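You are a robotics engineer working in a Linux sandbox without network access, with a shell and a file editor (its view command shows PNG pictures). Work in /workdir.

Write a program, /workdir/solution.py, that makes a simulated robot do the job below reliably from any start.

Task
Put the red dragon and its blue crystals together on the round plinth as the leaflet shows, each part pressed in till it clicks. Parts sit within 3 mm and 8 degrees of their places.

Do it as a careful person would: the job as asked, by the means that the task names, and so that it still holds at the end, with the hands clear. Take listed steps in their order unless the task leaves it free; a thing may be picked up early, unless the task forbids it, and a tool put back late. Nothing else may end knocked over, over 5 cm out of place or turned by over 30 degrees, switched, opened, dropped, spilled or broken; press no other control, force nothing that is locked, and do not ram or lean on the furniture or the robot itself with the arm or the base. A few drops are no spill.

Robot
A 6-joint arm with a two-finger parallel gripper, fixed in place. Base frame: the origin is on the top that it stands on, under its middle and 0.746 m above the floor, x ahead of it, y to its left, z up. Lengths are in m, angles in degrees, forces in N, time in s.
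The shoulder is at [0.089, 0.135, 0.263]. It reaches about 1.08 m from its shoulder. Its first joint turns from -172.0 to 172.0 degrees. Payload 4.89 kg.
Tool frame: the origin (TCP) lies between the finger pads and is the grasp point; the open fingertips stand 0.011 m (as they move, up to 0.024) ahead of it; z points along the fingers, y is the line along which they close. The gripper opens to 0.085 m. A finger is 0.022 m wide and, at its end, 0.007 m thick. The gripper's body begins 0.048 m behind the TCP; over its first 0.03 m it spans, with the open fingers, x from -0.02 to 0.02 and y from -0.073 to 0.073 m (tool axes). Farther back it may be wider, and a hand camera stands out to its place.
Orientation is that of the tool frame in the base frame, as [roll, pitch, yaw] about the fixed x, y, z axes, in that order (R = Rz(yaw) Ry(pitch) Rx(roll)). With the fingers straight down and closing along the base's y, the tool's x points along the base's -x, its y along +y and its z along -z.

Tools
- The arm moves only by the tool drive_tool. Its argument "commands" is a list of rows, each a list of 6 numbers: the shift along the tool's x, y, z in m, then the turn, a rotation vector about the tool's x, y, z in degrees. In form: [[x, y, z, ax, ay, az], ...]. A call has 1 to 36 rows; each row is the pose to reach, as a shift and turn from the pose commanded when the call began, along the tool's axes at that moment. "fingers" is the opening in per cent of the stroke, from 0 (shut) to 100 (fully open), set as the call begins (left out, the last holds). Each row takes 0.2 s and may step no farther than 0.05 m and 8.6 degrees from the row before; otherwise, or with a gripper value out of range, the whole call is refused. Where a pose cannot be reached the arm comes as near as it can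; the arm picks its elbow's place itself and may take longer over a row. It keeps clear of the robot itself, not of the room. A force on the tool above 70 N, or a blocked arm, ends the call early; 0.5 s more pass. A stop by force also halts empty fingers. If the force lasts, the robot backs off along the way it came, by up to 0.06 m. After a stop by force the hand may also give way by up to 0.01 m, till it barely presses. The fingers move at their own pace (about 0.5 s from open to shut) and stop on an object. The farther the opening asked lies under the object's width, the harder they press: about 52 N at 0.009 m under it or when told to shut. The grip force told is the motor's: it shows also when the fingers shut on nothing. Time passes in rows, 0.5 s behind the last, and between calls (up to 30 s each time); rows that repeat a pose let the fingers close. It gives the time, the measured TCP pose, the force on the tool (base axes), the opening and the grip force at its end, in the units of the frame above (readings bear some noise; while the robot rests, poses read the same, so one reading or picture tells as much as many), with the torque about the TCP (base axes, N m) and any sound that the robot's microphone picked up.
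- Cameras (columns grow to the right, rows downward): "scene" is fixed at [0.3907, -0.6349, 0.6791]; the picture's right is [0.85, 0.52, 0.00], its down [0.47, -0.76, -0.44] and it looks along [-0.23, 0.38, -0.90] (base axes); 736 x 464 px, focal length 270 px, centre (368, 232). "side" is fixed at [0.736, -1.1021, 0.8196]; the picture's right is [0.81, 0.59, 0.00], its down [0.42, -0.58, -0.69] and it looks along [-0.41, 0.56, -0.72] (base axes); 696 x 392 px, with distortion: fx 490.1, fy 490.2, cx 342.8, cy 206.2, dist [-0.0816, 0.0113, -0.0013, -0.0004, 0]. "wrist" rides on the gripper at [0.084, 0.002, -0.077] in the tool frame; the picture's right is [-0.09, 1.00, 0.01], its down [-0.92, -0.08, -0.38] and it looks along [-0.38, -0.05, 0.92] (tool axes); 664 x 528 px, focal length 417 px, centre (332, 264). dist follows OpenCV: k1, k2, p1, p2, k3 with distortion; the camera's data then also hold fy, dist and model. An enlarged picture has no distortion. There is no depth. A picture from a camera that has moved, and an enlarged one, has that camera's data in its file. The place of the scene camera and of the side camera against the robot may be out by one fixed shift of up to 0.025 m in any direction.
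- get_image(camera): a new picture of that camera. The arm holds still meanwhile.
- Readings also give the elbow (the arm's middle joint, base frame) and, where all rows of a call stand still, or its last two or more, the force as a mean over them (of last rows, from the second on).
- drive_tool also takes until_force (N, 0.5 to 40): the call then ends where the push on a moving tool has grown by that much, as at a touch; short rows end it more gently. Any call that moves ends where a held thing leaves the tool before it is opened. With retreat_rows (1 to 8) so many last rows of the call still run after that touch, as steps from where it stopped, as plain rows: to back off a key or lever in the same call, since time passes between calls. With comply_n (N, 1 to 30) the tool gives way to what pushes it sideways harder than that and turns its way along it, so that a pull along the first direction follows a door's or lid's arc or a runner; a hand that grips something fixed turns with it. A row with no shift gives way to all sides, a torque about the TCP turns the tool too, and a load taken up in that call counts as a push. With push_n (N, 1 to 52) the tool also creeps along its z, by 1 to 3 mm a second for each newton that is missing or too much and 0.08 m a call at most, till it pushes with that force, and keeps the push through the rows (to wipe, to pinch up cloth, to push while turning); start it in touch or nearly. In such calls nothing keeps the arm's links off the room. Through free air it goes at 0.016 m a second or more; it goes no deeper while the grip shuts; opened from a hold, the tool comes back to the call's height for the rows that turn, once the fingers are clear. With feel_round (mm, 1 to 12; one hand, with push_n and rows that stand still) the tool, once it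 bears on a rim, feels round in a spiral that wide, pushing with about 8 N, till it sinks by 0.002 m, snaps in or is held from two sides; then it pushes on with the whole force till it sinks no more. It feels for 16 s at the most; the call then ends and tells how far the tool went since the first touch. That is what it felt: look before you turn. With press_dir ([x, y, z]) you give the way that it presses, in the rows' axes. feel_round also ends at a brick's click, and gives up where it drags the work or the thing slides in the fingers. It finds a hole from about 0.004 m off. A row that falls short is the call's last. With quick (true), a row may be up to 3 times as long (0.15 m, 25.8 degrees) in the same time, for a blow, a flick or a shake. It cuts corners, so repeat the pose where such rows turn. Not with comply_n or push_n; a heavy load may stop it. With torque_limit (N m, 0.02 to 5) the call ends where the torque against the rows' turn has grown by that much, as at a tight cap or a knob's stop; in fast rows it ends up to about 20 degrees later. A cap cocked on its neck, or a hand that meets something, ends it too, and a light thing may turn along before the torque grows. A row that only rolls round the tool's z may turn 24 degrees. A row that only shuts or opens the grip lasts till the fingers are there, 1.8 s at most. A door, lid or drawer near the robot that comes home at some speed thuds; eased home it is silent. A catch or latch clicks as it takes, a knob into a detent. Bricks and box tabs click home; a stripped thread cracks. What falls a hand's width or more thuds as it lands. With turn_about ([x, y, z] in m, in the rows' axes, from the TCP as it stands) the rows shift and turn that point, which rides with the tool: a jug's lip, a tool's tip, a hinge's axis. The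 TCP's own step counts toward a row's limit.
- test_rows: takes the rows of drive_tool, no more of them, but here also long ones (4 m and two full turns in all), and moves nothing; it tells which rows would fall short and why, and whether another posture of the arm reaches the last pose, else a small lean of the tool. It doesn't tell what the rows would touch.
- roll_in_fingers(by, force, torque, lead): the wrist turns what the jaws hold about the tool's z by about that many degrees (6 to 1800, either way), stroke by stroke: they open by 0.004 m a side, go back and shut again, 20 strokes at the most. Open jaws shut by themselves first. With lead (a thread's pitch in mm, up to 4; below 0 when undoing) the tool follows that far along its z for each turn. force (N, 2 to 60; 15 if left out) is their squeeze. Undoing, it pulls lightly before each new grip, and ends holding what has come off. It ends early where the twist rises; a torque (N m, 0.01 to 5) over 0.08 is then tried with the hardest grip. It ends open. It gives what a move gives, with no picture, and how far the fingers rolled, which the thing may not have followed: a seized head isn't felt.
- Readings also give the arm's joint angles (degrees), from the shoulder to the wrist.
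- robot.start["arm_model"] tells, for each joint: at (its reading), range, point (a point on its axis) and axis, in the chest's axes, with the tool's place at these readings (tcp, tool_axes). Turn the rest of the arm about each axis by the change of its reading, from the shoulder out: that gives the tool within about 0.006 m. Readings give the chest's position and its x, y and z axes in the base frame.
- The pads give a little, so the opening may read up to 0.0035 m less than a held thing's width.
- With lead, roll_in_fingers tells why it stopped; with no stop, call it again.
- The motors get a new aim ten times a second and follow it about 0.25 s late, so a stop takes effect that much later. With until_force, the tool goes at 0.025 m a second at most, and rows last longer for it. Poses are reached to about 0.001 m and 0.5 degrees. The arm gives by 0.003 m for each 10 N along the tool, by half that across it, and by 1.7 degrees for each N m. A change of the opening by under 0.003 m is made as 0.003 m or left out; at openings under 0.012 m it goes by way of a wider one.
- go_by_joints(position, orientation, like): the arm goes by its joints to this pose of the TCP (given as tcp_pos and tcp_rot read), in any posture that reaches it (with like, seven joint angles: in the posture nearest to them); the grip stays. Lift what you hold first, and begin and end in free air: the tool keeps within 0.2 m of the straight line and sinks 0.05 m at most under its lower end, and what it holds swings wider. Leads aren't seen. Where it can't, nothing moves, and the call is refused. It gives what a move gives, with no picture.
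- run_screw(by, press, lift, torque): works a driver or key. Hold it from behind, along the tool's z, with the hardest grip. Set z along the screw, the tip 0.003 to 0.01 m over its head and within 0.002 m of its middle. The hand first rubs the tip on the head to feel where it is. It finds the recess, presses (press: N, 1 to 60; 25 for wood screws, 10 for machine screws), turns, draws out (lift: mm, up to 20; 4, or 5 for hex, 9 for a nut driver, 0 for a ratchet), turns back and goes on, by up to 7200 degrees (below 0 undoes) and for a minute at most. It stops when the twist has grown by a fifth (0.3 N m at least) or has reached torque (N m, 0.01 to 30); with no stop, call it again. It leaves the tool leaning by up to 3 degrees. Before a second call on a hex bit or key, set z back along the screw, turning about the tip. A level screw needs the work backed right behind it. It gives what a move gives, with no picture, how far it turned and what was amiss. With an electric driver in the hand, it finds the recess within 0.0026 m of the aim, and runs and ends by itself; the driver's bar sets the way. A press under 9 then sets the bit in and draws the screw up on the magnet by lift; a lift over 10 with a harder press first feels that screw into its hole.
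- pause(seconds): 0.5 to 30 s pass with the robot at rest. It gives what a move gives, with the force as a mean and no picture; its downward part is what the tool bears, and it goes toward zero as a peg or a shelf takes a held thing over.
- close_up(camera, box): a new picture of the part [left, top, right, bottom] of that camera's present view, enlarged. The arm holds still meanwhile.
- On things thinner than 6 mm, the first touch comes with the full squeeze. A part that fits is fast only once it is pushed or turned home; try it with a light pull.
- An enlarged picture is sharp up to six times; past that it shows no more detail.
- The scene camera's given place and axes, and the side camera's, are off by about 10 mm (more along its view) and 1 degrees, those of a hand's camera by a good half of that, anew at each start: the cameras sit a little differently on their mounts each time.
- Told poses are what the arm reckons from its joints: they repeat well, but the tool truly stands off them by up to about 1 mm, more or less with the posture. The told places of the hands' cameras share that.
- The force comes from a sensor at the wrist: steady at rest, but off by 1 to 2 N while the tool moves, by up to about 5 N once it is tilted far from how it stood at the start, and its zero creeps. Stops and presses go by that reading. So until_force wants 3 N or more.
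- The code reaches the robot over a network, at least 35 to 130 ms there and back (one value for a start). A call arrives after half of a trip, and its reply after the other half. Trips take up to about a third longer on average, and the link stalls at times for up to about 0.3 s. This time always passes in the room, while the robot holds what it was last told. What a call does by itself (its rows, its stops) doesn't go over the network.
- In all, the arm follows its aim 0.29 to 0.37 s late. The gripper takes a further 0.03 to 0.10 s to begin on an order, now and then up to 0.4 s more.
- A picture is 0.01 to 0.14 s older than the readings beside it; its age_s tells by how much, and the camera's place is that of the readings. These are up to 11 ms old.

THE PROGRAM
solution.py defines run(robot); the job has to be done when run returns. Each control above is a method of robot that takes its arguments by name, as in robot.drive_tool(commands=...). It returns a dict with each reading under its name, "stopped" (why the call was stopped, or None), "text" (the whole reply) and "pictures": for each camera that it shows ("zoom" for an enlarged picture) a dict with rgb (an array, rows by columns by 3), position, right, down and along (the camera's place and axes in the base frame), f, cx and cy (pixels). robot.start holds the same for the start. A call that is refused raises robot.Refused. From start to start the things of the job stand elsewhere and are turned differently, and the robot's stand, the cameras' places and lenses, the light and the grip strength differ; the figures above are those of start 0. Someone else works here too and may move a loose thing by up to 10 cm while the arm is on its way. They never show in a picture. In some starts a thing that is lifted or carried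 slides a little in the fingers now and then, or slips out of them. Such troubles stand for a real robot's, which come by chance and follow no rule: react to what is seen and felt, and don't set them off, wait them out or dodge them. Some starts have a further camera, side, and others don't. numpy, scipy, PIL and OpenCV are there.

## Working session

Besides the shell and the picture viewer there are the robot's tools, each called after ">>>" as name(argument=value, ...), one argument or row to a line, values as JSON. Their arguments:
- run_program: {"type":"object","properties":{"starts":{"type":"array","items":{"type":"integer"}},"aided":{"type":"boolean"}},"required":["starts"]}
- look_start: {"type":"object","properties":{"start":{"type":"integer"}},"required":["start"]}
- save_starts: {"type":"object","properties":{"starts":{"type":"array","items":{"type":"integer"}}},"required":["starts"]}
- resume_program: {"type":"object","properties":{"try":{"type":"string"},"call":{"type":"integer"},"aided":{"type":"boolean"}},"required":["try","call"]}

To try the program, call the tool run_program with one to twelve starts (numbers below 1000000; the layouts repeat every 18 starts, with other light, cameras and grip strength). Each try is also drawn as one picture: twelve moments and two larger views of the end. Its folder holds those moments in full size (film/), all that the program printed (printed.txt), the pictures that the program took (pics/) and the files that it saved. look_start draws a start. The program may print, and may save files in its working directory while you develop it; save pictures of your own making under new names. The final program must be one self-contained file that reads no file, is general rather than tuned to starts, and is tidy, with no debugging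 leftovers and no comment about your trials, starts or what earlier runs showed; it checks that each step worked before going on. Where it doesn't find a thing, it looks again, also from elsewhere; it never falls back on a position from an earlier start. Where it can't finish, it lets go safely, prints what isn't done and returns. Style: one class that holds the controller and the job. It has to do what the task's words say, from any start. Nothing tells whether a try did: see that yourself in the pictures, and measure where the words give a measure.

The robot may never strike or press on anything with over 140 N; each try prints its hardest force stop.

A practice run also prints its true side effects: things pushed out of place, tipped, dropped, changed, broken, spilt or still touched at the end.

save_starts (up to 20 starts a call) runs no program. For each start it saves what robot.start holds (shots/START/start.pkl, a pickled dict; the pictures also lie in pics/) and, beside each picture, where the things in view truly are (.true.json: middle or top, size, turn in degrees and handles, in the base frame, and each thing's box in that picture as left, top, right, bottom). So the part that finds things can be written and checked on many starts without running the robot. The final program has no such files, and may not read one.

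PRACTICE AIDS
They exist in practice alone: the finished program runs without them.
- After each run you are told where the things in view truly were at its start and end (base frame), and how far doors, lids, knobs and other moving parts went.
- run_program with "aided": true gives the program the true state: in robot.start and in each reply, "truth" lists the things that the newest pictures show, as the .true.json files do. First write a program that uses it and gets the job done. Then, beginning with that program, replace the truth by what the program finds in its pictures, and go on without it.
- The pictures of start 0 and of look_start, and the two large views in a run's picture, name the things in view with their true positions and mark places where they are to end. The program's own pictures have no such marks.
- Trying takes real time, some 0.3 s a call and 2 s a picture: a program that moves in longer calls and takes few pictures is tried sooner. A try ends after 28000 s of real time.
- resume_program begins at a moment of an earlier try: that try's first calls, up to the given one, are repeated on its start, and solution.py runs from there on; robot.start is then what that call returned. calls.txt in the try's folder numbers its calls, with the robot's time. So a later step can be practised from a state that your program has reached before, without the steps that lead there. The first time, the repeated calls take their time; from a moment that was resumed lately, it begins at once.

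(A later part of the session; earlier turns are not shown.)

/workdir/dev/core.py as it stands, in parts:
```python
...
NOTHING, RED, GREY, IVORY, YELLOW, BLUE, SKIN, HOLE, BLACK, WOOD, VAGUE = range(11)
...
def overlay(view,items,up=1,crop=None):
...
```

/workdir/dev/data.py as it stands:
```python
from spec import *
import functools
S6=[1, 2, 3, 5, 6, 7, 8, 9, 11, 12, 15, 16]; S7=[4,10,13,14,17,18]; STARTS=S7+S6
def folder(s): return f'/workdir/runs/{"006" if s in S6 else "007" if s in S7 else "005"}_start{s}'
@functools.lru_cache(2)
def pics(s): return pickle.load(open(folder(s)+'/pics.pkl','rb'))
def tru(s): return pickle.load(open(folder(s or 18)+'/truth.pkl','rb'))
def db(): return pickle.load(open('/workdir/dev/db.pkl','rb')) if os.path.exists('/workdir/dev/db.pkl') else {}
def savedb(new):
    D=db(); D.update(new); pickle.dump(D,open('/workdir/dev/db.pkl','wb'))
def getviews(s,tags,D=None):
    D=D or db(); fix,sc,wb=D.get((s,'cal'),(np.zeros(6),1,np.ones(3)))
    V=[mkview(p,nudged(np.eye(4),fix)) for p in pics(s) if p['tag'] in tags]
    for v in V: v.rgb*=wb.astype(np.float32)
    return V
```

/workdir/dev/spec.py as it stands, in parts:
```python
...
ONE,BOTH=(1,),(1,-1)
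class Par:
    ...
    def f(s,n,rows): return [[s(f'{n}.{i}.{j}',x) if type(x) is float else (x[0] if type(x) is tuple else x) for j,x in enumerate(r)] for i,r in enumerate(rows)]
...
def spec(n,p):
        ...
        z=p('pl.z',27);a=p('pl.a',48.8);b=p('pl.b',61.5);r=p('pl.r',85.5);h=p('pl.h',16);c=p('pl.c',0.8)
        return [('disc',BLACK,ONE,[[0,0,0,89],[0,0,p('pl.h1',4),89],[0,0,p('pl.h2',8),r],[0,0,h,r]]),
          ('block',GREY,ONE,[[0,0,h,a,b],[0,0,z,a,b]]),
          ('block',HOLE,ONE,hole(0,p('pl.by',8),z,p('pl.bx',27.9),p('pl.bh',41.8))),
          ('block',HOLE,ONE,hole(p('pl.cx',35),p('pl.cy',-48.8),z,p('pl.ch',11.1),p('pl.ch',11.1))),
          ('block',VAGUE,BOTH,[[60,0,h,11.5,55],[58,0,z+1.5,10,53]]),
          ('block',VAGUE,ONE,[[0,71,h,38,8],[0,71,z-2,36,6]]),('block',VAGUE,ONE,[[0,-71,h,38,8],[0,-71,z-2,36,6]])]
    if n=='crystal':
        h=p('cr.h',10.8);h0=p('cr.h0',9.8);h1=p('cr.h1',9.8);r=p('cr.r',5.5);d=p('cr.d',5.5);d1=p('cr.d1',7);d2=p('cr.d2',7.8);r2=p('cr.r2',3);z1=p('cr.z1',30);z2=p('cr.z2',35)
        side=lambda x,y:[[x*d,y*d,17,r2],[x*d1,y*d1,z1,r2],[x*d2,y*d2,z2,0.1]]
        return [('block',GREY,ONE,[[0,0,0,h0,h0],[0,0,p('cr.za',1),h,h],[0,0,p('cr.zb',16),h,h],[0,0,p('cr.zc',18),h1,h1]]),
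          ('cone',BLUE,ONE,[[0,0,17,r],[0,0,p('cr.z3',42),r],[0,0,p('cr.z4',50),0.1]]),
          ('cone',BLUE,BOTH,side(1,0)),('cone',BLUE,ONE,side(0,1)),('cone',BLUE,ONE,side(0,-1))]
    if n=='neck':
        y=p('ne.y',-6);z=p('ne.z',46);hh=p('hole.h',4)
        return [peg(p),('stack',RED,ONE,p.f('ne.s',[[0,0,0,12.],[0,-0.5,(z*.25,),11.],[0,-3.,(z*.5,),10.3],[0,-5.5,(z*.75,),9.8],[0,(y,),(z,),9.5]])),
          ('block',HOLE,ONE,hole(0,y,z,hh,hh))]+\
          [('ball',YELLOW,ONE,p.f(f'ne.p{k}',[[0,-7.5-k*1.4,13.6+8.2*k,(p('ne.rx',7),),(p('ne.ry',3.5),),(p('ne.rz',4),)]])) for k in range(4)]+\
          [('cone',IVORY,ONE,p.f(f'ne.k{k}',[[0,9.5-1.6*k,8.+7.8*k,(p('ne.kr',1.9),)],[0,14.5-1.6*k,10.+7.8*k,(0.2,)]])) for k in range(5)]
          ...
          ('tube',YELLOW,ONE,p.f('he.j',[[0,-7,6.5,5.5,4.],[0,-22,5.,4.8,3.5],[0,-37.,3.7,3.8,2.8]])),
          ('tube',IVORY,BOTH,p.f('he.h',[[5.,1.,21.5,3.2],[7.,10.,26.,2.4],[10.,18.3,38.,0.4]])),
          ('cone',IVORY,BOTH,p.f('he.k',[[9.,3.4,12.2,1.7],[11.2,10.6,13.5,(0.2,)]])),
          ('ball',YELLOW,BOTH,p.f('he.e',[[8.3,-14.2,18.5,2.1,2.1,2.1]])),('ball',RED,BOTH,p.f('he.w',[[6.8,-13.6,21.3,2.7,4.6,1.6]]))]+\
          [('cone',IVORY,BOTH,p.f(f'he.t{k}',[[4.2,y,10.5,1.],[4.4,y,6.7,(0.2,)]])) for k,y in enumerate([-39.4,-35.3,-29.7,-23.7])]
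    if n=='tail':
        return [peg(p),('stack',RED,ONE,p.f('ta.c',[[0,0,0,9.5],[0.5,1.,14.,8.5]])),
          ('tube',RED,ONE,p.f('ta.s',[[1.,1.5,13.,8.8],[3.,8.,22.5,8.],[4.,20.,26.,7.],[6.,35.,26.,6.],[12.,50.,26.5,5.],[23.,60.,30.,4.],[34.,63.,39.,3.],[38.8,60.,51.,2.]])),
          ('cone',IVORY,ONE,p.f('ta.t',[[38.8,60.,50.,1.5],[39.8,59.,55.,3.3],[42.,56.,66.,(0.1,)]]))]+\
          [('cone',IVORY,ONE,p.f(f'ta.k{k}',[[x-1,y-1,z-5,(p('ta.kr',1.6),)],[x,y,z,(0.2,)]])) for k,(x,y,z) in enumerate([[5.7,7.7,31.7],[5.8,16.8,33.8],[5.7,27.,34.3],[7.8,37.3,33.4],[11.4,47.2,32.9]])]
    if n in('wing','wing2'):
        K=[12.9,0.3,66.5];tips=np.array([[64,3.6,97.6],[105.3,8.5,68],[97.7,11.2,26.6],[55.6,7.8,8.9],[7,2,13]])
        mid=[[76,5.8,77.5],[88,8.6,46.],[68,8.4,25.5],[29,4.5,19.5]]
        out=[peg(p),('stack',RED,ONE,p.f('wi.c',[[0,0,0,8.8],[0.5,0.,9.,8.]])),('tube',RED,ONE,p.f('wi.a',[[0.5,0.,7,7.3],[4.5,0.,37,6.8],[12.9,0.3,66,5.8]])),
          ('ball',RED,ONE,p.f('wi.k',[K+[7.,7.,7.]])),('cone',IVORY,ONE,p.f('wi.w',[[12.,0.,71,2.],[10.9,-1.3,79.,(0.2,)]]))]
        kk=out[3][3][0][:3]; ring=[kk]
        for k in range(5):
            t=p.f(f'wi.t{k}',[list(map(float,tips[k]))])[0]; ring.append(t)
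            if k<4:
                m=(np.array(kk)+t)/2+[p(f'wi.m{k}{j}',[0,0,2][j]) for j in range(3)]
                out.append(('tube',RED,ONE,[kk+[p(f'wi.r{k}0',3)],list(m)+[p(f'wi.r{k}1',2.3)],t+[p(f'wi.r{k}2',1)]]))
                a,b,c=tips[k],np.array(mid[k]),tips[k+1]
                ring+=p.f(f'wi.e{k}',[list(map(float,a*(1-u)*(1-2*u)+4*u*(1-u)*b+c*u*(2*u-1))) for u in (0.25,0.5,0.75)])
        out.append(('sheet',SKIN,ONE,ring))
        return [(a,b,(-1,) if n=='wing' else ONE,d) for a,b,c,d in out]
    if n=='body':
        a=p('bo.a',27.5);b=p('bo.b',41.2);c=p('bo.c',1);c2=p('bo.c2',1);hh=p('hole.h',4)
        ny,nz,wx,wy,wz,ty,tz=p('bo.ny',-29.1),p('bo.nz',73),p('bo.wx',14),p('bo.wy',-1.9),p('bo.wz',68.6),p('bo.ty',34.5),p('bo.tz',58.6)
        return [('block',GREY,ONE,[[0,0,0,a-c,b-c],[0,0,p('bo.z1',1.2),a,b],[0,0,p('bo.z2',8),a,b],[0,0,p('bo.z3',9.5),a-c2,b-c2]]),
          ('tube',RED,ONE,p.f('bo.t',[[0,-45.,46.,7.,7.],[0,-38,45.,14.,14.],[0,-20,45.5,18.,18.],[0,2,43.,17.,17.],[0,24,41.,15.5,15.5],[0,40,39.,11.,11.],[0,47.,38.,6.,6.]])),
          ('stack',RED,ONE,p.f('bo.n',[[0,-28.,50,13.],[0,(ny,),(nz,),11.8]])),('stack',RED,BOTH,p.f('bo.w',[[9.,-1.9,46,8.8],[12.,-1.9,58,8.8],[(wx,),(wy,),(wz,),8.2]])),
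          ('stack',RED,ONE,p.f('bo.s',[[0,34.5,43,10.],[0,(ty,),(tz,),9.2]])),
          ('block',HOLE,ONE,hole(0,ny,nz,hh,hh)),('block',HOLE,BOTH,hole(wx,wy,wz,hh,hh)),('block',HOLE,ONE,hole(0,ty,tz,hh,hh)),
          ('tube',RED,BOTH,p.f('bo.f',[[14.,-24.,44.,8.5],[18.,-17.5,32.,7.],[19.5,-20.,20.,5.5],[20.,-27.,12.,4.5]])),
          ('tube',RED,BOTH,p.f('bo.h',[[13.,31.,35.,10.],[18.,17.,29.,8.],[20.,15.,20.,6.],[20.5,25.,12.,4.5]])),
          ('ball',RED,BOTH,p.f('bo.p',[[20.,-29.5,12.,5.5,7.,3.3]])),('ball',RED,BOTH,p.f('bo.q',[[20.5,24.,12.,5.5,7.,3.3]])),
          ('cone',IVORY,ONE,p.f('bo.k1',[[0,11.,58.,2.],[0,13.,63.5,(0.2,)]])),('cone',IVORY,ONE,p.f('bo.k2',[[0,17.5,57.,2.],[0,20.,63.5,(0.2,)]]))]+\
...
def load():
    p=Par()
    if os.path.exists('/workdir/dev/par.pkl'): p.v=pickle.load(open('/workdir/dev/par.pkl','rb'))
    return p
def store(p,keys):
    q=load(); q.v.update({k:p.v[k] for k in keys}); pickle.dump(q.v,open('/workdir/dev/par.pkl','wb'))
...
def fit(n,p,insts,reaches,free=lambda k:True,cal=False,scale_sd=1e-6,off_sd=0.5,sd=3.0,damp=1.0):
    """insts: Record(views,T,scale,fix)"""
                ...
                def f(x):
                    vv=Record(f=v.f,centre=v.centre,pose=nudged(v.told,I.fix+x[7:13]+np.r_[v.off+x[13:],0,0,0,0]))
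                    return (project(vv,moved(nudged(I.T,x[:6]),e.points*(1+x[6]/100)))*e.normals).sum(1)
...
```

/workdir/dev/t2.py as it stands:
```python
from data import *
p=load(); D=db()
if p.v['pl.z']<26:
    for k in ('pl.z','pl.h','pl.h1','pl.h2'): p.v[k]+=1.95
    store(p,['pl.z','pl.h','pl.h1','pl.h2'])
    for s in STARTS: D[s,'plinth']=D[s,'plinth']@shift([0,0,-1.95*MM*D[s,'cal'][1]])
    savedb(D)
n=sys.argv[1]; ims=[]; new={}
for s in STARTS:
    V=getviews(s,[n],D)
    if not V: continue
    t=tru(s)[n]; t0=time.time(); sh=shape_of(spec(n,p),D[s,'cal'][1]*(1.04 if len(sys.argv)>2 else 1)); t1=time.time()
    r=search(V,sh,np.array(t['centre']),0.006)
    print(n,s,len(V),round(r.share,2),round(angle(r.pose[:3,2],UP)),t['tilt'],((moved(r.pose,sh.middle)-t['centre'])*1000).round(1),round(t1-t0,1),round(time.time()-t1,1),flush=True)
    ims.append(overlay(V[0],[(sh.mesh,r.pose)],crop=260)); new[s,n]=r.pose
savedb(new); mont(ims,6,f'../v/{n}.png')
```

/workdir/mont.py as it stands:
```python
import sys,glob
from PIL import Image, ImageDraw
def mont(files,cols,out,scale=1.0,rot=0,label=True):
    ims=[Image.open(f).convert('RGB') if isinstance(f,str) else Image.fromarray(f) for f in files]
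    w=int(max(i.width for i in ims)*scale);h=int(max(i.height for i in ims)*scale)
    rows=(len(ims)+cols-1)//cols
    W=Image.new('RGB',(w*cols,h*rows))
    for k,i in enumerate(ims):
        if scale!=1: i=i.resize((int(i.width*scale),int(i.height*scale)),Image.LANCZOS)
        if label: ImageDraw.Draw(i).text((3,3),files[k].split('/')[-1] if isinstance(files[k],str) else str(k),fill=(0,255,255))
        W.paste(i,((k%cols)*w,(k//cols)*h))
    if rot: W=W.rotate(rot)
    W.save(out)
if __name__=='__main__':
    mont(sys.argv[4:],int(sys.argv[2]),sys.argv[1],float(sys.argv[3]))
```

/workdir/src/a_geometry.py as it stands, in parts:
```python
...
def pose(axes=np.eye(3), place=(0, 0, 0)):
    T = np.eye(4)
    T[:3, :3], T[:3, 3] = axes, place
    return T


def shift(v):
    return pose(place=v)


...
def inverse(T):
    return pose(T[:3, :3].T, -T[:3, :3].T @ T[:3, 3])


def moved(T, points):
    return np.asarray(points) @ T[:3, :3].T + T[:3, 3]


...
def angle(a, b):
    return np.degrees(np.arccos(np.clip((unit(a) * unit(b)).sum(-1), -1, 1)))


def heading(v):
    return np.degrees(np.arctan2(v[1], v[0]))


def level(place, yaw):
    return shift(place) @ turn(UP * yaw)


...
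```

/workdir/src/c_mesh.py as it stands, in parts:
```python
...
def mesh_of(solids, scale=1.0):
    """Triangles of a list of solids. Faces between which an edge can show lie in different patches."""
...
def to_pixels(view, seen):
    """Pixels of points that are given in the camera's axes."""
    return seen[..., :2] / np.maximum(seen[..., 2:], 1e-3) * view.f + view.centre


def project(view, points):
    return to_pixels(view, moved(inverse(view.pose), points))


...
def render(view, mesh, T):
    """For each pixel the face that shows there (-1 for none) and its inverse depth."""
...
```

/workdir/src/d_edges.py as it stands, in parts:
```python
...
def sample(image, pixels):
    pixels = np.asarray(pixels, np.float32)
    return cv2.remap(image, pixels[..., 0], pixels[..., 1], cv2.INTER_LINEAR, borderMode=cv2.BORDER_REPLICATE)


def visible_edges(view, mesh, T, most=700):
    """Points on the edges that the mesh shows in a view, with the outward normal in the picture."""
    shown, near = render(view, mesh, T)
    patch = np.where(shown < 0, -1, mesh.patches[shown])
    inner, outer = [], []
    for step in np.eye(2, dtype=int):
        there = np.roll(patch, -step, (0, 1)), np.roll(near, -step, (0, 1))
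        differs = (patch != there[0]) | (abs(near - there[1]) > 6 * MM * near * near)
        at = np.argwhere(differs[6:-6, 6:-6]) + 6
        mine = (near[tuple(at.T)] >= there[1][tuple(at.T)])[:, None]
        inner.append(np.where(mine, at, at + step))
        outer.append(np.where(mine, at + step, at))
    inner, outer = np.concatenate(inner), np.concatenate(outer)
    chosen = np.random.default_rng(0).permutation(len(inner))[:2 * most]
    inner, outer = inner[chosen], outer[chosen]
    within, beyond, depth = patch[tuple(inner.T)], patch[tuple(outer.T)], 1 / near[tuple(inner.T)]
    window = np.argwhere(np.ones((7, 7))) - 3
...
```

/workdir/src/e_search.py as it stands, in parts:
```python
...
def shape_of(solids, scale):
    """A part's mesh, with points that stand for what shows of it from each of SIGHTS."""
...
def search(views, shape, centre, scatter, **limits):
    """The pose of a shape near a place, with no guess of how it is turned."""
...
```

```bash
cd /workdir/dev && cp par.pkl par_old.pkl && cat > refit.py <<'E'
from data import *
def insts(n,starts=S7,D=None):
    D=D or db(); return [Record(s=s,views=getviews(s,[n],D),T=D[s,n],scale=D[s,'cal'][1],fix=D[s,'cal'][0]) for s in starts if (s,n) in D]
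def show(n,p,Is,k=8,crop=440,out=None,cols=4):
    L=[(I,v) for I in Is for v in I.views]; L=[L[i] for i in np.linspace(0,len(L)-1,k).astype(int)]
    mont([overlay(v,[(mesh_of(spec(n,p),I.scale),I.T)],crop=crop) for I,v in L],cols,out or f'../v/{n}.png')
if __name__=='__main__':
  for n in sys.argv[1:]:
    p=load(); Is=insts(n,S7+[1,5,6,9])
    fit(n,p,Is,[2,1,1],free=lambda k:False,scale_sd=0.1,off_sd=0.25); g=np.mean([I.scale/I.s0 for I in Is]); print(n,'scale',g,np.round([I.scale/I.s0 for I in Is],3),np.round([I.s0 for I in Is],3))
    p.used=[]; spec(n,p)
    for k in set(p.used): p.v[k]*=g
    for I in Is: I.scale=I.s0
    keys=fit(n,p,Is,[2,2,1.5,1.5,1,1,.7,.7,.5,.5],off_sd=0.25)
    print({k:round(float(p.v[k]),2) for k in keys if k.count('.')==1})
    store(p,[k for k in keys if n=='neck' or not k.startswith(('peg','hole'))]); savedb({(I.s,n):I.T for I in Is}); show(n,p,Is)
E
export OMP_NUM_THREADS=1 OPENBLAS_NUM_THREADS=1; (python3 refit.py crystal head neck > /tmp/b.txt & python3 refit.py tail body > /tmp/c.txt; wait); cat /tmp/b.txt /tmp/c.txt
```

```text
crystal median mm, inliers [0.1606 0.6288]
crystal scale 1.000954627160522 [0.998 1.002 1.004 0.999 0.999 1.    1.005 1.003 0.999 1.   ] [0.924 0.962 1.019 0.939 0.951 0.997 0.903 0.904 1.034 1.021]
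crystal median mm, inliers [0.1174 0.7261]
{'cr.h': 10.49, 'cr.h0': 9.05, 'cr.h1': 8.92, 'cr.r': 5.56, 'cr.d': 5.26, 'cr.d1': 7.32, 'cr.d2': 8.0, 'cr.r2': 3.47, 'cr.z1': 29.2, 'cr.z2': 34.86, 'cr.za': -0.12, 'cr.zb': 17.58, 'cr.zc': 17.0, 'cr.z3': 43.64, 'cr.z4': 49.64}
head median mm, inliers [0.1052 0.879 ]
head scale 1.0063679894856037 [1.005 1.008 1.005 1.007 1.006 1.008 1.005 1.007 1.005 1.007] [0.924 0.962 1.019 0.939 0.951 0.997 0.903 0.904 1.034 1.021]
head median mm, inliers [0.0834 0.9138]
{'peg.h': 3.72, 'peg.L': 10.49, 'peg.c': 1.56, 'peg.t': 2.07}
neck median mm, inliers [0.1856 0.6526]
neck scale 1.0051274726105286 [1.006 1.006 1.005 1.004 1.006 1.005 1.009 1.004 1.002 1.004] [0.924 0.962 1.019 0.939 0.951 0.997 0.903 0.904 1.034 1.021]
neck median mm, inliers [0.0662 0.9037]
{'ne.y': -8.44, 'ne.z': 46.21, 'hole.h': 3.89, 'peg.h': 3.73, 'peg.L': 10.52, 'peg.c': 1.6, 'peg.t': 2.1, 'ne.rx': 6.88, 'ne.ry': 4.66, 'ne.rz': 5.19, 'ne.kr': 1.75}
tail median mm, inliers [0.2689 0.6073]
tail scale 0.9995800544693434 [0.993 1.    1.001 0.999 1.002 1.002 1.004 0.998 0.993 1.004] [0.924 0.962 1.019 0.939 0.951 0.997 0.903 0.904 1.034 1.021]
tail median mm, inliers [0.1165 0.8675]
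{'peg.h': 3.74, 'peg.L': 10.52, 'peg.c': 1.59, 'peg.t': 2.06, 'ta.kr': 0.14}
body median mm, inliers [0.3764 0.5478]
body scale 1.0115312806338665 [1.008 1.007 1.01  1.013 1.012 1.014 1.012 1.014 1.012 1.013] [0.924 0.962 1.019 0.939 0.951 0.997 0.903 0.904 1.034 1.021]
body median mm, inliers [0.1275 0.8619]
{'bo.a': 28.25, 'bo.b': 43.58, 'bo.c': 0.32, 'bo.c2': 0.01, 'hole.h': 3.74, 'bo.ny': -31.53, 'bo.nz': 75.51, 'bo.wx': 14.58, 'bo.wy': -2.25, 'bo.wz': 71.33, 'bo.ty': 35.41, 'bo.tz': 60.87, 'bo.z1': 0.18, 'bo.z2': 9.57, 'bo.z3': 9.33}
```

View /workdir/v/body.png

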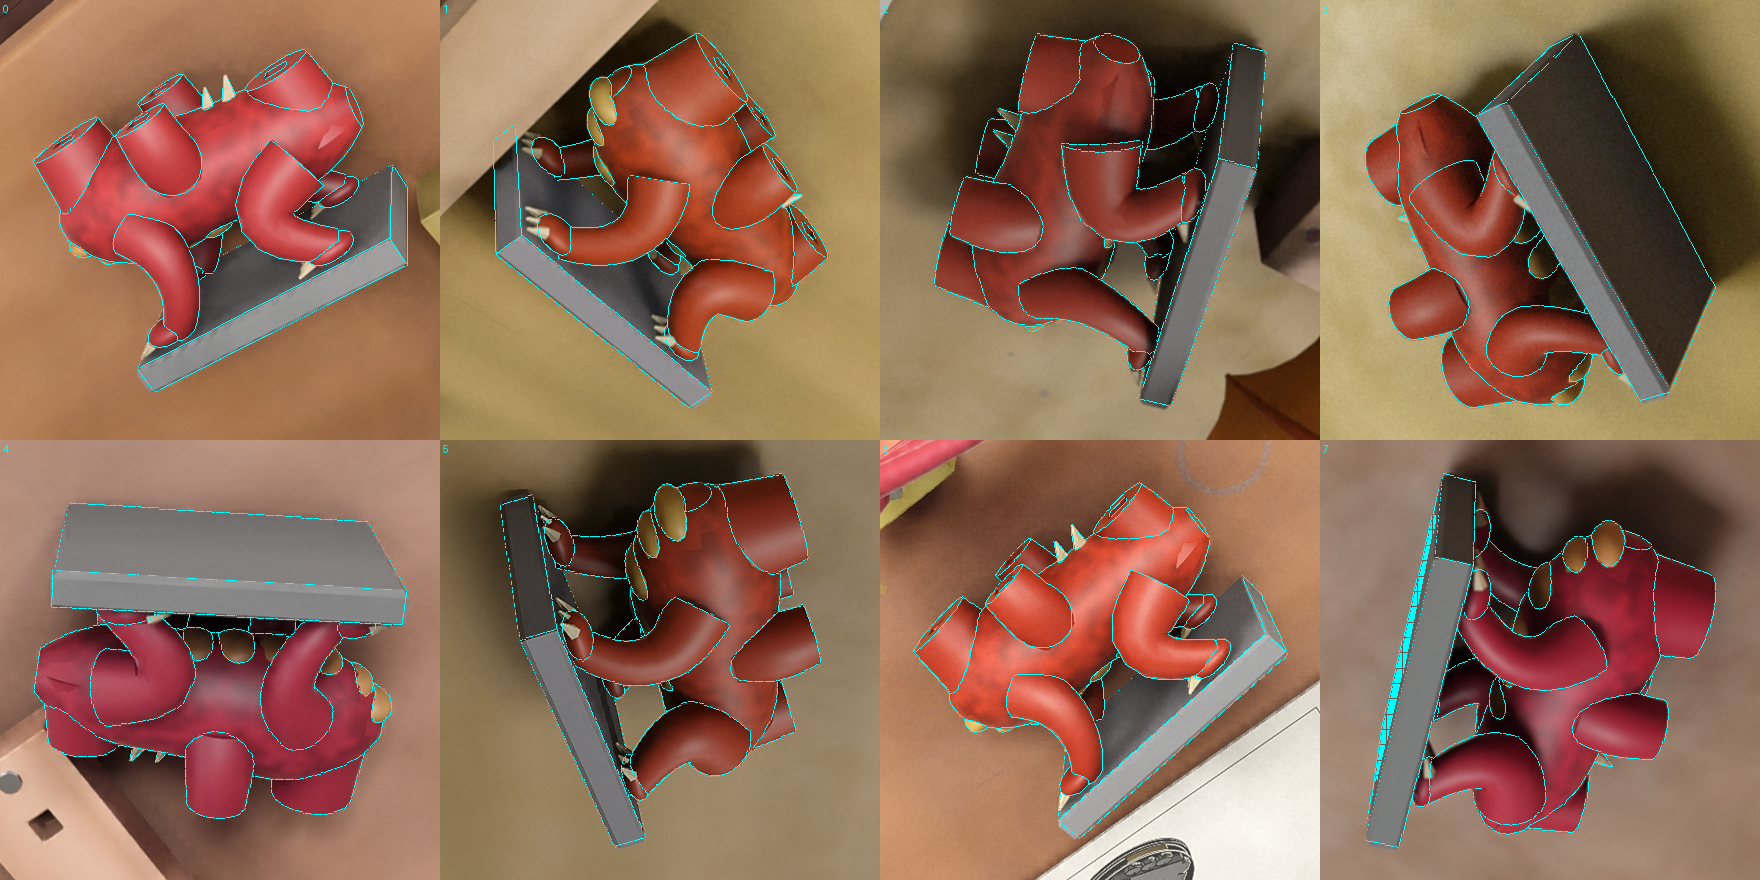

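```bash
cd /workdir/dev && cat > t3.py <<'E'
from refit import *
p=load(); ims=[]
for n in ['crystal','tail']:
    Is=insts(n,S7+[1,9])
    L=[(I,v) for I in Is for v in I.views]; L=[L[i] for i in np.linspace(0,len(L)-1,8).astype(int)]
    for k,(I,v) in enumerate(L):
        m=mesh_of(spec(n,p),I.scale)
        u=project(v,moved(I.T,m.points)); c=(u.min(0)+u.max(0))/2; h=(u.max(0)-u.min(0)).max()/2*1.15; crop=440
        M=np.array([[crop/2/h,0,crop/2-c[0]*crop/2/h],[0,crop/2/h,crop/2-c[1]*crop/2/h]])
        ims.append(overlay(v,[(m,I.T)],crop=440) if k%4==0 else cv2.warpAffine(v.rgb.clip(0,255).astype(np.uint8),M,(crop,crop),flags=cv2.INTER_CUBIC))
mont(ims,4,'../v/a.png')
E
python3 t3.py
```

```text
(no output)
```

View /workdir/v/a.png

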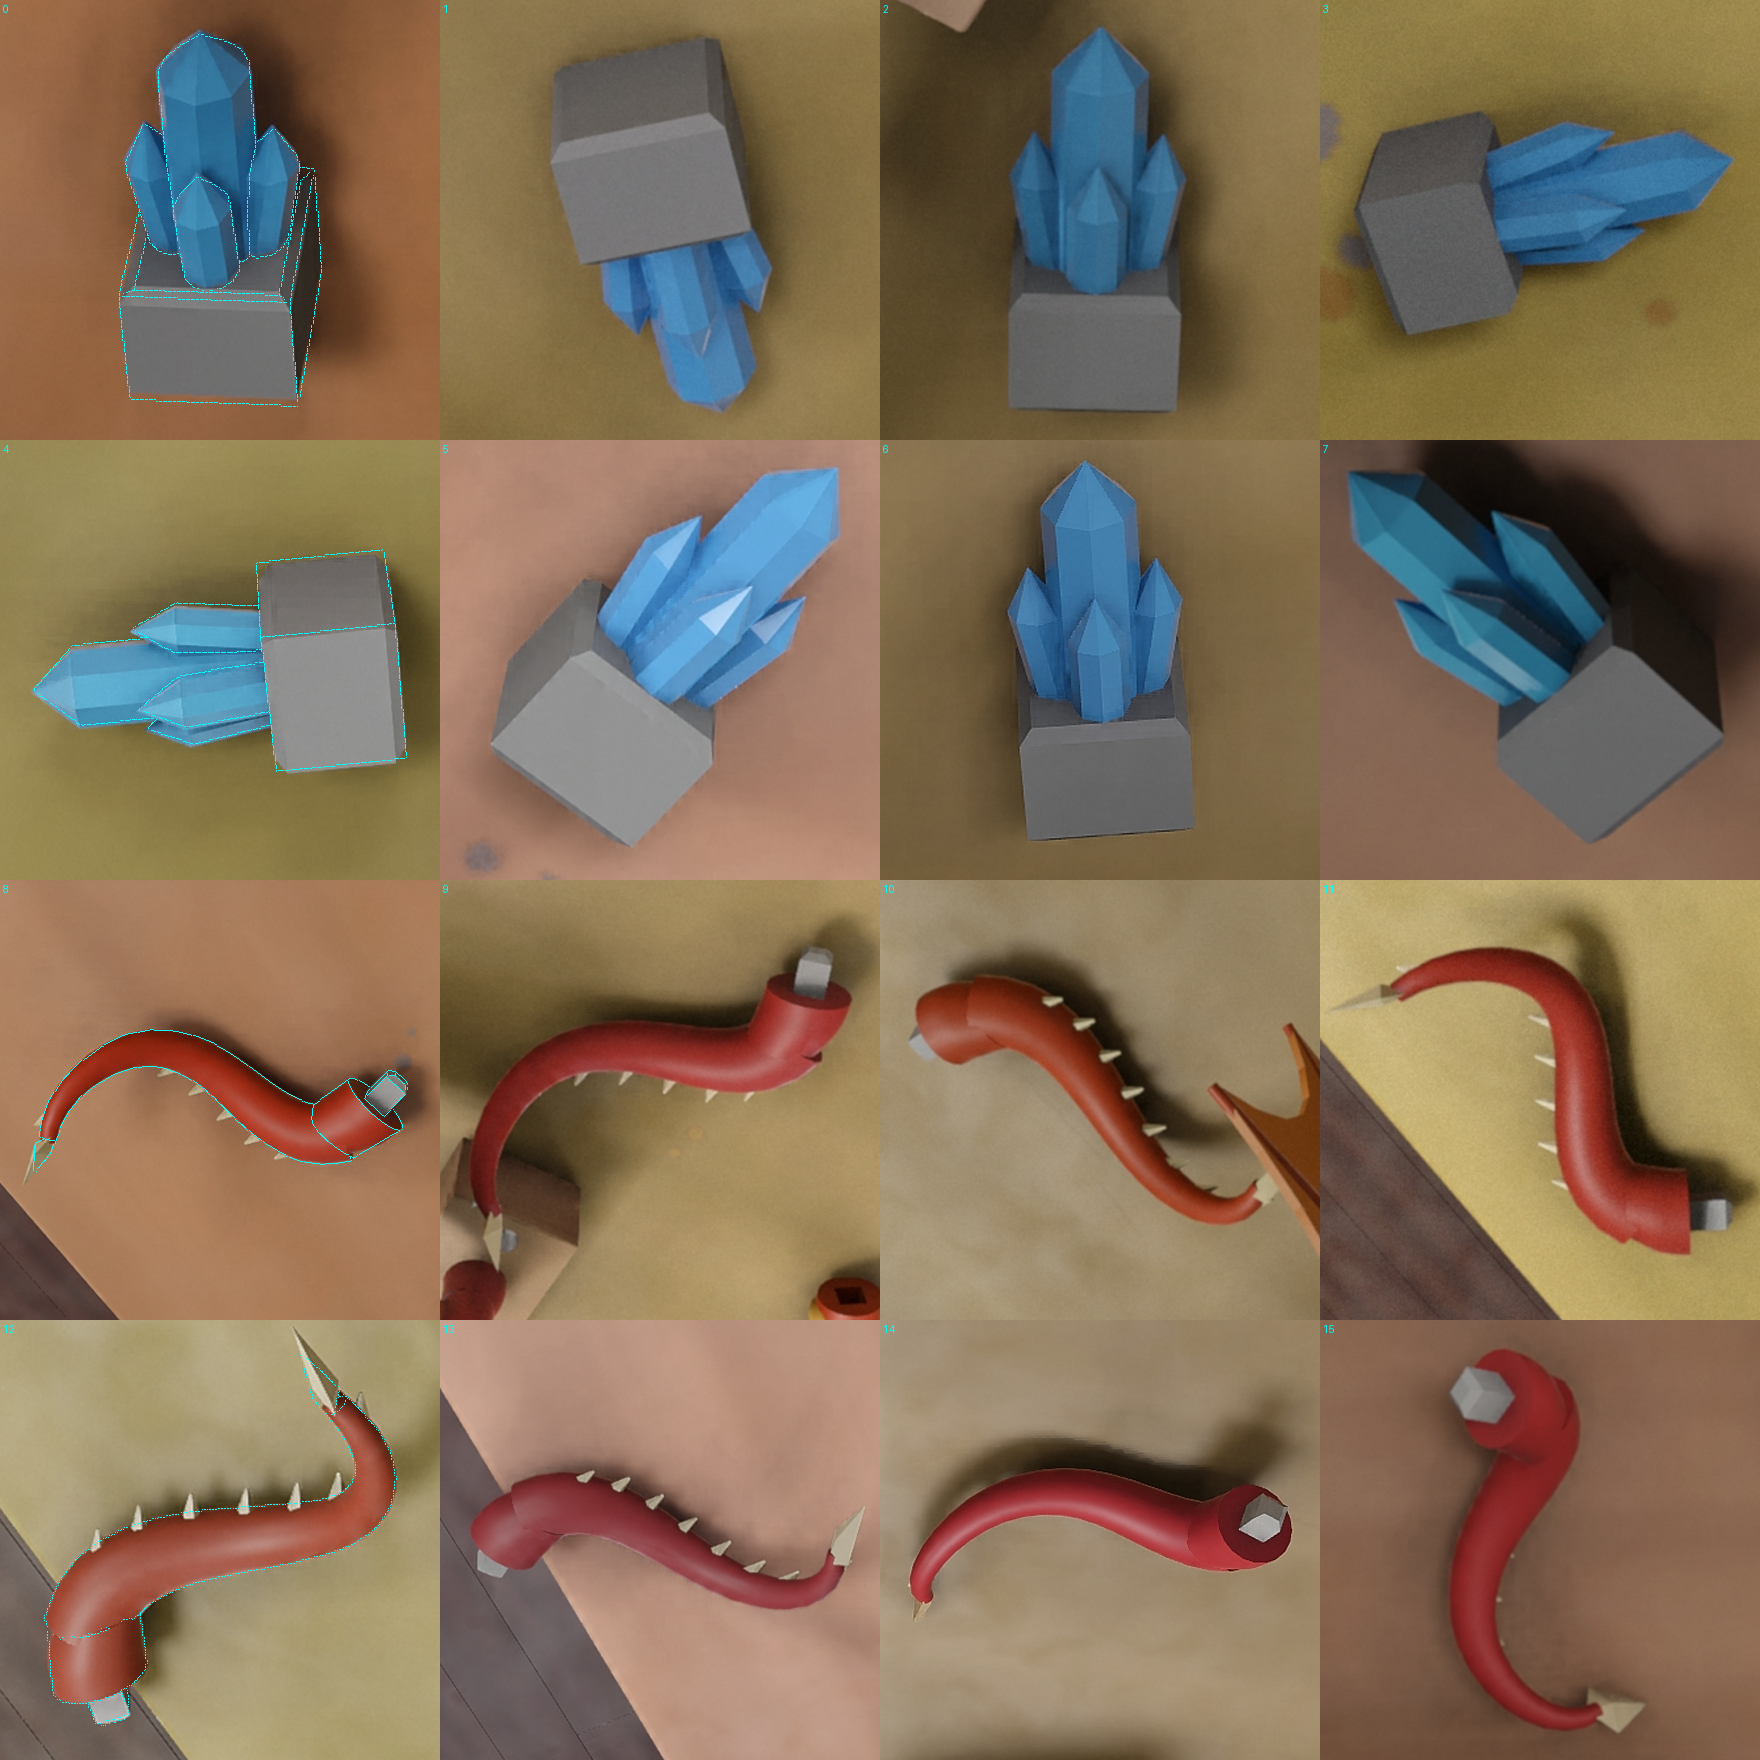

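```bash
cd /workdir/dev && cat > t4.py <<'E'
from refit import *
p=load(); n='tail'
Is=insts(n,STARTS)
G=np.stack(np.meshgrid(np.arange(-5,55,.6),np.arange(0,75,.6),np.arange(25,80,.6),indexing='ij'),-1); S=np.zeros(G.shape[:3]); N=S+1e-3
for I in Is:
    if len(I.views)<2: continue
    m=mesh_of(spec(n,p)[:3],I.scale)
    for v in I.views:
        _,near=render(v,m,I.T); X=moved(inverse(v.pose)@I.T,G.reshape(G.shape[0],-1,3)*MM*I.scale); u=to_pixels(v,X)
        g=v.rgb[...,1:].mean(2); f=np.clip((g/np.median(g)-1.15)/0.2,0,1)
        vis=(sample(near.astype(np.float32),u)*X[...,2]<1).reshape(S.shape); S+=vis*sample(f,u).reshape(S.shape); N+=vis
A=ndimage.gaussian_filter(S/(N+8),0.7); lab,k=ndimage.label(A>0.33)
for i in range(1,k+1):
    P=G[lab==i]
    if len(P)>10: print(len(P),P.mean(0).round(1),P[P[:,2]<P[:,2].min()+1].mean(0).round(1),P[P[:,2]>P[:,2].max()-1].mean(0).round(1))
for r in spec(n,p)[1:4]: print(np.round(r[3],1).tolist())
E
python3 t4.py
```

```text
26 [ 1.6  9.2 30.5] [ 1.6  9.1 30.1] [ 1.8  9.5 31.1]
68 [ 2.2 18.8 32.5] [ 2.2 18.6 32. ] [ 1.8 19.2 34.1]
87 [ 3.4 29.6 32.2] [ 3.5 29.4 31.4] [ 2.9 30.  33.6]
63 [ 6.4 40.6 31. ] [ 6.7 40.3 30.2] [ 5.9 41.1 32.4]
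37 [11.7 50.6 30.9] [11.7 50.5 30.7] [11.6 50.8 31.7]
396 [39.9 61.4 63.5] [40.7 61.5 60.1] [39.7 60.8 67.1]
[[0.0, 0.0, 0.0, 10.4], [0.3, 3.3, 14.7, 9.9]]
[[0.1, 1.0, 11.6, 9.0], [0.6, 8.3, 19.7, 8.6], [1.3, 21.5, 23.3, 7.7], [3.9, 36.1, 23.0, 6.7], [10.1, 49.2, 23.6, 5.8], [22.1, 61.6, 29.9, 4.6], [35.3, 66.1, 45.1, 3.4], [38.6, 62.2, 58.3, 2.3]]
[[37.2, 61.0, 54.5, -0.4], [39.7, 61.1, 61.3, 2.5], [38.4, 58.8, 69.5, 0.1]]
```

```bash
cd /workdir/dev && python3 - <<'E'
import re
s=open('spec.py').read()
s=s.replace("""('cone',IVORY,ONE,p.f('ta.t',[[38.8,60.,50.,1.5],[39.8,59.,55.,3.3],[42.,56.,66.,(0.1,)]]))]""","""('cone',IVORY,ONE,p.f('ta.u',[[38.,62.5,56.,(0.5,),(0.5,)],[39.,61.5,61.,5.,2.5],[40.,58.,75.,(0.1,),(0.1,)]]))]""")
s=s.replace("""[('cone',IVORY,ONE,p.f(f'ta.k{k}',[[x-1,y-1,z-5,(p('ta.kr',1.6),)],[x,y,z,(0.2,)]])) for k,(x,y,z) in enumerate([[5.7,7.7,31.7],[5.8,16.8,33.8],[5.7,27.,34.3],[7.8,37.3,33.4],[11.4,47.2,32.9]])]""",
"""[('cone',IVORY,ONE,p.f(f'ta.q{k}',[[x,y-1,z-3.5,(p('ta.qr',1.9),)],[x,y+1,z+3,(0.3,)]])) for k,(x,y,z) in enumerate([[1.6,9.2,30.5],[2.2,18.8,32.5],[3.4,29.6,32.2],[6.4,40.6,31.],[11.7,50.6,30.9]])]""")
s=s.replace("""[[0,0,0,h0,h0],[0,0,p('cr.za',1),h,h],[0,0,p('cr.zb',16),h,h],[0,0,p('cr.zc',18),h1,h1]]""","""[[0,0,0,h-1.6,h-1.6],[0,0,1.6,h,h],[0,0,p('cr.H',17.9)-1.6,h,h],[0,0,p('cr.H',17.9),h-1.6,h-1.6]]""").replace("h=p('cr.h',10.8);h0=p('cr.h0',9.8);h1=p('cr.h1',9.8);","h=p('cr.hh',10.8);")
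s=s.replace("""[[0,0,0,a-c,b-c],[0,0,p('bo.z1',1.2),a,b],[0,0,p('bo.z2',8),a,b],[0,0,p('bo.z3',9.5),a-c2,b-c2]]""","""[[0,0,0,a-1.6,b-1.6],[0,0,1.6,a,b],[0,0,p('bo.Z',9.5),a,b]]""").replace("a=p('bo.a',27.5);b=p('bo.b',41.2);c=p('bo.c',1);c2=p('bo.c2',1);","a=p('bo.A',29.5);b=p('bo.B',44.2);")
open('spec.py','w').write(s)
s=open('../src/d_edges.py').read()
s=s.replace("""        there = np.roll(patch, -step, (0, 1)), np.roll(near, -step, (0, 1))
        differs = (patch != there[0]) | (abs(near - there[1]) > 6 * MM * near * near)
""","""        jump = abs(np.roll(near, -step, (0, 1)) - near)
        jump -= np.roll(jump, step, (0, 1)) + np.roll(jump, -step, (0, 1))
        differs = (patch != np.roll(patch, -step, (0, 1))) | (jump > 4 * MM * near * near)
""")
open('../src/d_edges.py','w').write(s)
E
export OMP_NUM_THREADS=1 OPENBLAS_NUM_THREADS=1; python3 t2.py crystal | awk '{printf "%s:%s ",$2,$4}'; (python3 refit.py crystal tail > /tmp/b.txt & python3 refit.py body > /tmp/c.txt; wait); cat /tmp/b.txt /tmp/c.txt
cat > t5.py <<'E'
from refit import *
p=load(); D=db(); new={}
for s in STARTS:
    tr=tru(s)
    for tag in ('wing','wing2'):
        V=getviews(s,[tag],D)
        if len(V)<2: continue
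        t=tr[tag]; c=np.array(t['centre']); T=level(c,t['yaw']); n='wing' if (c-tr['plinth']['centre'])@T[:3,0]<0 else 'wing2'
        sh=shape_of(spec(n,p),D[s,'cal'][1]*1.04); r=search(V,sh,c,0.006)
        print(n,s,len(V),round(r.share,2),round(angle(r.pose[:3,2],UP)),t['tilt'],round(heading(r.pose[:3,0])-t['yaw']),((moved(r.pose,sh.middle)-t['centre'])*1000).round(1),((r.pose[2,3]-D[s,'plinth'][2,3])*1000/D[s,'cal'][1]).round(1),flush=True)
        new[s,n]=r.pose; new[s,n,'tag']=tag
savedb(new)
E
python3 t5.py
```

```text
Traceback (most recent call last):
  File "/workdir/dev/t2.py", line 13, in <module>
    r=search(V,sh,np.array(t['centre']),0.006)
  File "/workdir/src/e_search.py", line 110, in search
    fit = refine(views, shape, guess.pose, (3, 2, 2, 1.2, 0.8, 0.5))
  File "/workdir/src/d_edges.py", line 111, in refine
    x, covariance, share = fit_edges(
                           ~~~~~~~~~^
  File "/workdir/src/d_edges.py", line 84, in fit_edges
    edges = [visible_edges(view, mesh, view.pose @ placed(x, k)) for k, view in enumerate(views)]
             ~~~~~~~~~~~~~^^^^^^^^^^^^^^^^^^^^^^^^^^^^^^^^^^^^^^
  File "/workdir/src/d_edges.py", line 26, in visible_edges
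    mine = (near[tuple(at.T)] >= there[1][tuple(at.T)])[:, None]
                                 ^^^^^
NameError: name 'there' is not defined
Traceback (most recent call last):
  File "/workdir/dev/refit.py", line 10, in <module>
    fit(n,p,Is,[2,1,1],free=lambda k:False,scale_sd=0.1,off_sd=0.25); g=np.mean([I.scale/I.s0 for I in Is]); print(n,'scale',g,np.round([I.scale/I.s0 for I in Is],3),np.round([I.s0 for I in Is],3))
    ~~~^^^^^^^^^^^^^^^^^^^^^^^^^^^^^^^^^^^^^^^^^^^^^^^^^^^^^^^^^^^^^
  File "/workdir/dev/spec.py", line 115, in fit
    v.pose=nudged(v.told,I.fix+np.r_[v.off,0,0,0,0]); e=visible_edges(v,m,I.T,1500)
                                                        ~~~~~~~~~~~~~^^^^^^^^^^^^^^
  File "/workdir/src/d_edges.py", line 26, in visible_edges
    mine = (near[tuple(at.T)] >= there[1][tuple(at.T)])[:, None]
                                 ^^^^^
NameError: name 'there' is not defined
Traceback (most recent call last):
  File "/workdir/dev/refit.py", line 10, in <module>
    fit(n,p,Is,[2,1,1],free=lambda k:False,scale_sd=0.1,off_sd=0.25); g=np.mean([I.scale/I.s0 for I in Is]); print(n,'scale',g,np.round([I.scale/I.s0 for I in Is],3),np.round([I.s0 for I in Is],3))
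    ~~~^^^^^^^^^^^^^^^^^^^^^^^^^^^^^^^^^^^^^^^^^^^^^^^^^^^^^^^^^^^^^
  File "/workdir/dev/spec.py", line 115, in fit
    v.pose=nudged(v.told,I.fix+np.r_[v.off,0,0,0,0]); e=visible_edges(v,m,I.T,1500)
                                                        ~~~~~~~~~~~~~^^^^^^^^^^^^^^
  File "/workdir/src/d_edges.py", line 26, in visible_edges
    mine = (near[tuple(at.T)] >= there[1][tuple(at.T)])[:, None]
                                 ^^^^^
NameError: name 'there' is not defined
Traceback (most recent call last):
  File "/workdir/dev/t5.py", line 9, in <module>
    sh=shape_of(spec(n,p),D[s,'cal'][1]*1.04); r=search(V,sh,c,0.006)
                                                 ~~~~~~^^^^^^^^^^^^^^
  File "/workdir/src/e_search.py", line 110, in search
    fit = refine(views, shape, guess.pose, (3, 2, 2, 1.2, 0.8, 0.5))
  File "/workdir/src/d_edges.py", line 111, in refine
    x, covariance, share = fit_edges(
                           ~~~~~~~~~^
  File "/workdir/src/d_edges.py", line 84, in fit_edges
    edges = [visible_edges(view, mesh, view.pose @ placed(x, k)) for k, view in enumerate(views)]
             ~~~~~~~~~~~~~^^^^^^^^^^^^^^^^^^^^^^^^^^^^^^^^^^^^^^
  File "/workdir/src/d_edges.py", line 26, in visible_edges
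    mine = (near[tuple(at.T)] >= there[1][tuple(at.T)])[:, None]
                                 ^^^^^
NameError: name 'there' is not defined
```

```bash
cd /workdir/dev && sed -i 's/>= there\[1\]\[tuple(at.T)\])/>= near[tuple((at + step).T)])/' ../src/d_edges.py && sed -i '1i import os; os.environ["OMP_NUM_THREADS"]=os.environ["OPENBLAS_NUM_THREADS"]="1"' core.py
python3 t2.py crystal 2>&1| awk '{printf "%s:%s ",$2,$4}'; (python3 refit.py crystal tail > /tmp/b.txt 2>&1 & python3 refit.py body > /tmp/c.txt 2>&1; wait); tail -n 8 /tmp/b.txt /tmp/c.txt; python3 t5.py 2>&1 | tail -40
```

```text
4:0.82 10:0.79 13:0.68 14:0.81 17:0.83 18:0.8 1:0.84 2:0.81 3:0.76 5:0.85 6:0.82 7:0.84 8:0.81 9:0.79 12:0.77 15:0.9 16:0.8 ==> /tmp/b.txt <==
crystal median mm, inliers [0.139  0.6733]
crystal scale 0.9982745846871927 [0.999 0.997 0.997 0.998 0.999 0.998 0.999 1.    0.995 1.   ] [0.924 0.962 1.019 0.939 0.951 0.997 0.903 0.904 1.034 1.021]
crystal median mm, inliers [0.0513 0.8865]
{'cr.hh': 10.51, 'cr.r': 5.6, 'cr.d': 5.06, 'cr.d1': 7.36, 'cr.d2': 7.96, 'cr.r2': 3.47, 'cr.z1': 29.66, 'cr.z2': 35.5, 'cr.H': 17.93, 'cr.z3': 44.19, 'cr.z4': 50.27}
tail median mm, inliers [0.1418 0.8483]
tail scale 1.0007351989499607 [1.001 1.002 1.001 1.    1.001 1.001 1.    1.002 0.999 1.   ] [0.924 0.962 1.019 0.939 0.951 0.997 0.903 0.904 1.034 1.021]
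tail median mm, inliers [0.1105 0.9039]
{'peg.h': 3.74, 'peg.L': 10.51, 'peg.c': 1.58, 'peg.t': 2.06, 'ta.qr': 2.14}

==> /tmp/c.txt <==
body median mm, inliers [0.1381 0.8413]
body scale 0.9994260839299969 [0.998 0.999 0.999 0.999 1.001 1.001 0.999 1.    0.999 1.   ] [0.924 0.962 1.019 0.939 0.951 0.997 0.903 0.904 1.034 1.021]
body median mm, inliers [0.1217 0.8559]
{'bo.A': 29.21, 'bo.B': 43.97, 'hole.h': 3.75, 'bo.ny': -31.4, 'bo.nz': 75.6, 'bo.wx': 14.65, 'bo.wy': -2.12, 'bo.wz': 71.39, 'bo.ty': 35.54, 'bo.tz': 60.93, 'bo.Z': 9.49}
wing 4 4 0.61 2 2 1 [-0.4  0.3 -0.2] 23.4
wing2 4 4 0.65 2 2 0 [-0.2 -1.3 -0.3] 23.2
wing 10 4 0.6 1 2 0 [-0.7 -0.2 -0.3] 23.0
wing2 10 4 0.64 2 2 0 [-0.3 -1.2 -0.8] 22.9
wing 13 4 0.59 2 2 0 [ 0.2  1.  -0.1] 23.5
wing2 13 4 0.62 2 2 0 [ 0.6 -0.3 -0.3] 23.2
wing 14 4 0.6 2 2 1 [ 0.1  1.3 -0.9] 22.9
wing2 14 4 0.63 1 2 0 [ 0.8 -1.  -0.5] 23.1
wing 17 4 0.25 55 2 -222 [ 74.4 -23.8 -35.3] -23.4
wing2 17 4 0.65 2 2 0 [-0.8 -1.  -0.7] 23.5
wing 18 4 0.6 2 2 0 [-0.   0.6 -0.3] 23.1
wing2 18 4 0.65 2 2 0 [-0.  -0.9 -0.5] 22.8
wing 1 3 0.67 2 2 0 [ 0.8 -0.2  0.4] 23.0
wing2 1 2 0.62 2 2 -1 [ 1.1 -0.5 -0.3] 22.4
wing 2 3 0.65 2 2 0 [-0.3 -0.1 -1. ] 23.0
wing2 2 2 0.62 2 2 0 [ 0.  -1.1 -1.4] 22.6
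wing 3 3 0.57 2 2 1 [ 0.1  0.2 -1.8] 23.8
wing2 3 2 0.64 1 2 0 [-0.  -0.1 -1.6] 23.4
wing 5 3 0.63 2 2 0 [-0.1  0.3 -2.1] 22.2
wing2 5 3 0.65 1 2 -1 [ 0.3 -0.7 -0.9] 23.2
wing 6 3 0.59 1 2 0 [-1.2 -0.3 -0.6] 23.0
wing2 6 2 0.61 1 2 -1 [ 0.5  0.1 -0.9] 22.7
wing 7 2 0.4 2 2 0 [1.8 1.1 5.6] 28.4
wing2 7 3 0.63 2 2 -1 [-0.8  0.1 -0.3] 22.7
wing 8 3 0.43 2 2 0 [-0.4  1.6 -3.9] 21.0
wing 9 3 0.6 1 2 0 [-0.9  0.7 -0.8] 22.8
wing 11 3 0.66 2 2 0 [ 0.6  0.2 -1.5] 23.2
wing2 11 2 0.68 1 2 0 [ 0.2  1.8 -1.5] 22.8
wing 12 3 0.66 1 2 1 [0.7 0.4 0.2] 22.6
wing2 12 2 0.48 1 2 -1 [-0.2 -1.5 -1.4] 19.6
wing 15 3 0.61 2 2 0 [-0.4  1.3 -0.5] 23.3
wing 16 3 0.66 2 2 0 [-0.   0.4 -1.7] 23.4
```

```bash
cd /workdir/dev && cat > t6.py <<'E'
from refit import *
import spec as SP
p=load(); D=db()
# mirror views of 'wing' so that both wings are fitted as wing2
Is=[]
for s in S7+[1,6]:
    for n in ('wing','wing2'):
        if (s,n)==(17,'wing') or (s,n) not in D: continue
        V=getviews(s,[D[s,n,'tag']],D); T=D[s,n]; fix=D[s,'cal'][0]
        for v in V: v.cover=render(v,mesh_of([('block',WOOD,ONE,[[0,0,-20,14,14],[0,0,-3,14,14]])]),T)[1]
        if n=='wing':
            F=np.diag([-1.,1,1,1]); T=F@T@F; fix=fix*[-1,1,1,1,-1,-1]
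            for v in V:
                v.told=F@v.told@F; v.rgb=v.rgb[:,::-1].copy(); v.cover=v.cover[:,::-1].copy(); v.centre=np.array([v.rgb.shape[1]-1-v.centre[0],v.centre[1]])
        Is.append(Record(s=s,n=n,views=V,T=T,scale=D[s,'cal'][1],fix=fix))
n='wing2'
p.used=[]; spec(n,p)
for k in set(p.used):
    if k.startswith('wi'): p.v[k]*=1.02
for I in Is: I.T=I.T@shift([0,0,1*MM])
fit(n,p,Is,[3,2,1,1],free=lambda k:False,off_sd=0.25)
keys=fit(n,p,Is,[4,4,3,3,2,2,1.5,1.5,1,1,.7,.7,.5,.5],off_sd=0.25,free=lambda k:k.startswith('wi'))
store(p,keys); F=np.diag([-1.,1,1,1]); savedb({(I.s,I.n):I.T if I.n=='wing2' else F@I.T@F for I in Is}); show(n,p,Is)
for I in Is: print(I.s,I.n,I.stat.round(2),(I.T[2,:2]*57.3).round(2),((I.T[2,3]-D[I.s,'plinth'][2,3])*1000/I.scale).round(1))
E
python3 t6.py
```

```text
wing2 median mm, inliers [0.1935 0.8698]
wing2 median mm, inliers [0.1016 0.9372]
4 wing [0.1  0.94] [-2.38 -0.64] 25.0
4 wing2 [0.09 0.96] [-2.23 -0.59] 25.2
10 wing [0.11 0.92] [-2.26 -0.66] 24.9
10 wing2 [0.1  0.94] [-2.49 -0.52] 24.7
13 wing [0.13 0.9 ] [-2.5  -0.77] 25.1
13 wing2 [0.11 0.93] [-2.37 -0.65] 24.9
14 wing [0.12 0.92] [-2.54 -0.73] 24.6
14 wing2 [0.1  0.94] [-2.17 -0.71] 25.0
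17 wing2 [0.08 0.96] [-2.27 -0.61] 25.1
18 wing [0.1  0.94] [-2.44 -0.76] 25.0
18 wing2 [0.09 0.96] [-2.32 -0.6 ] 24.9
1 wing [0.1  0.94] [-2.04 -0.79] 25.1
1 wing2 [0.1  0.95] [-2.67 -0.61] 24.9
6 wing [0.11 0.91] [-2.48 -0.81] 24.9
6 wing2 [0.1  0.95] [-2.17 -0.67] 24.5
```

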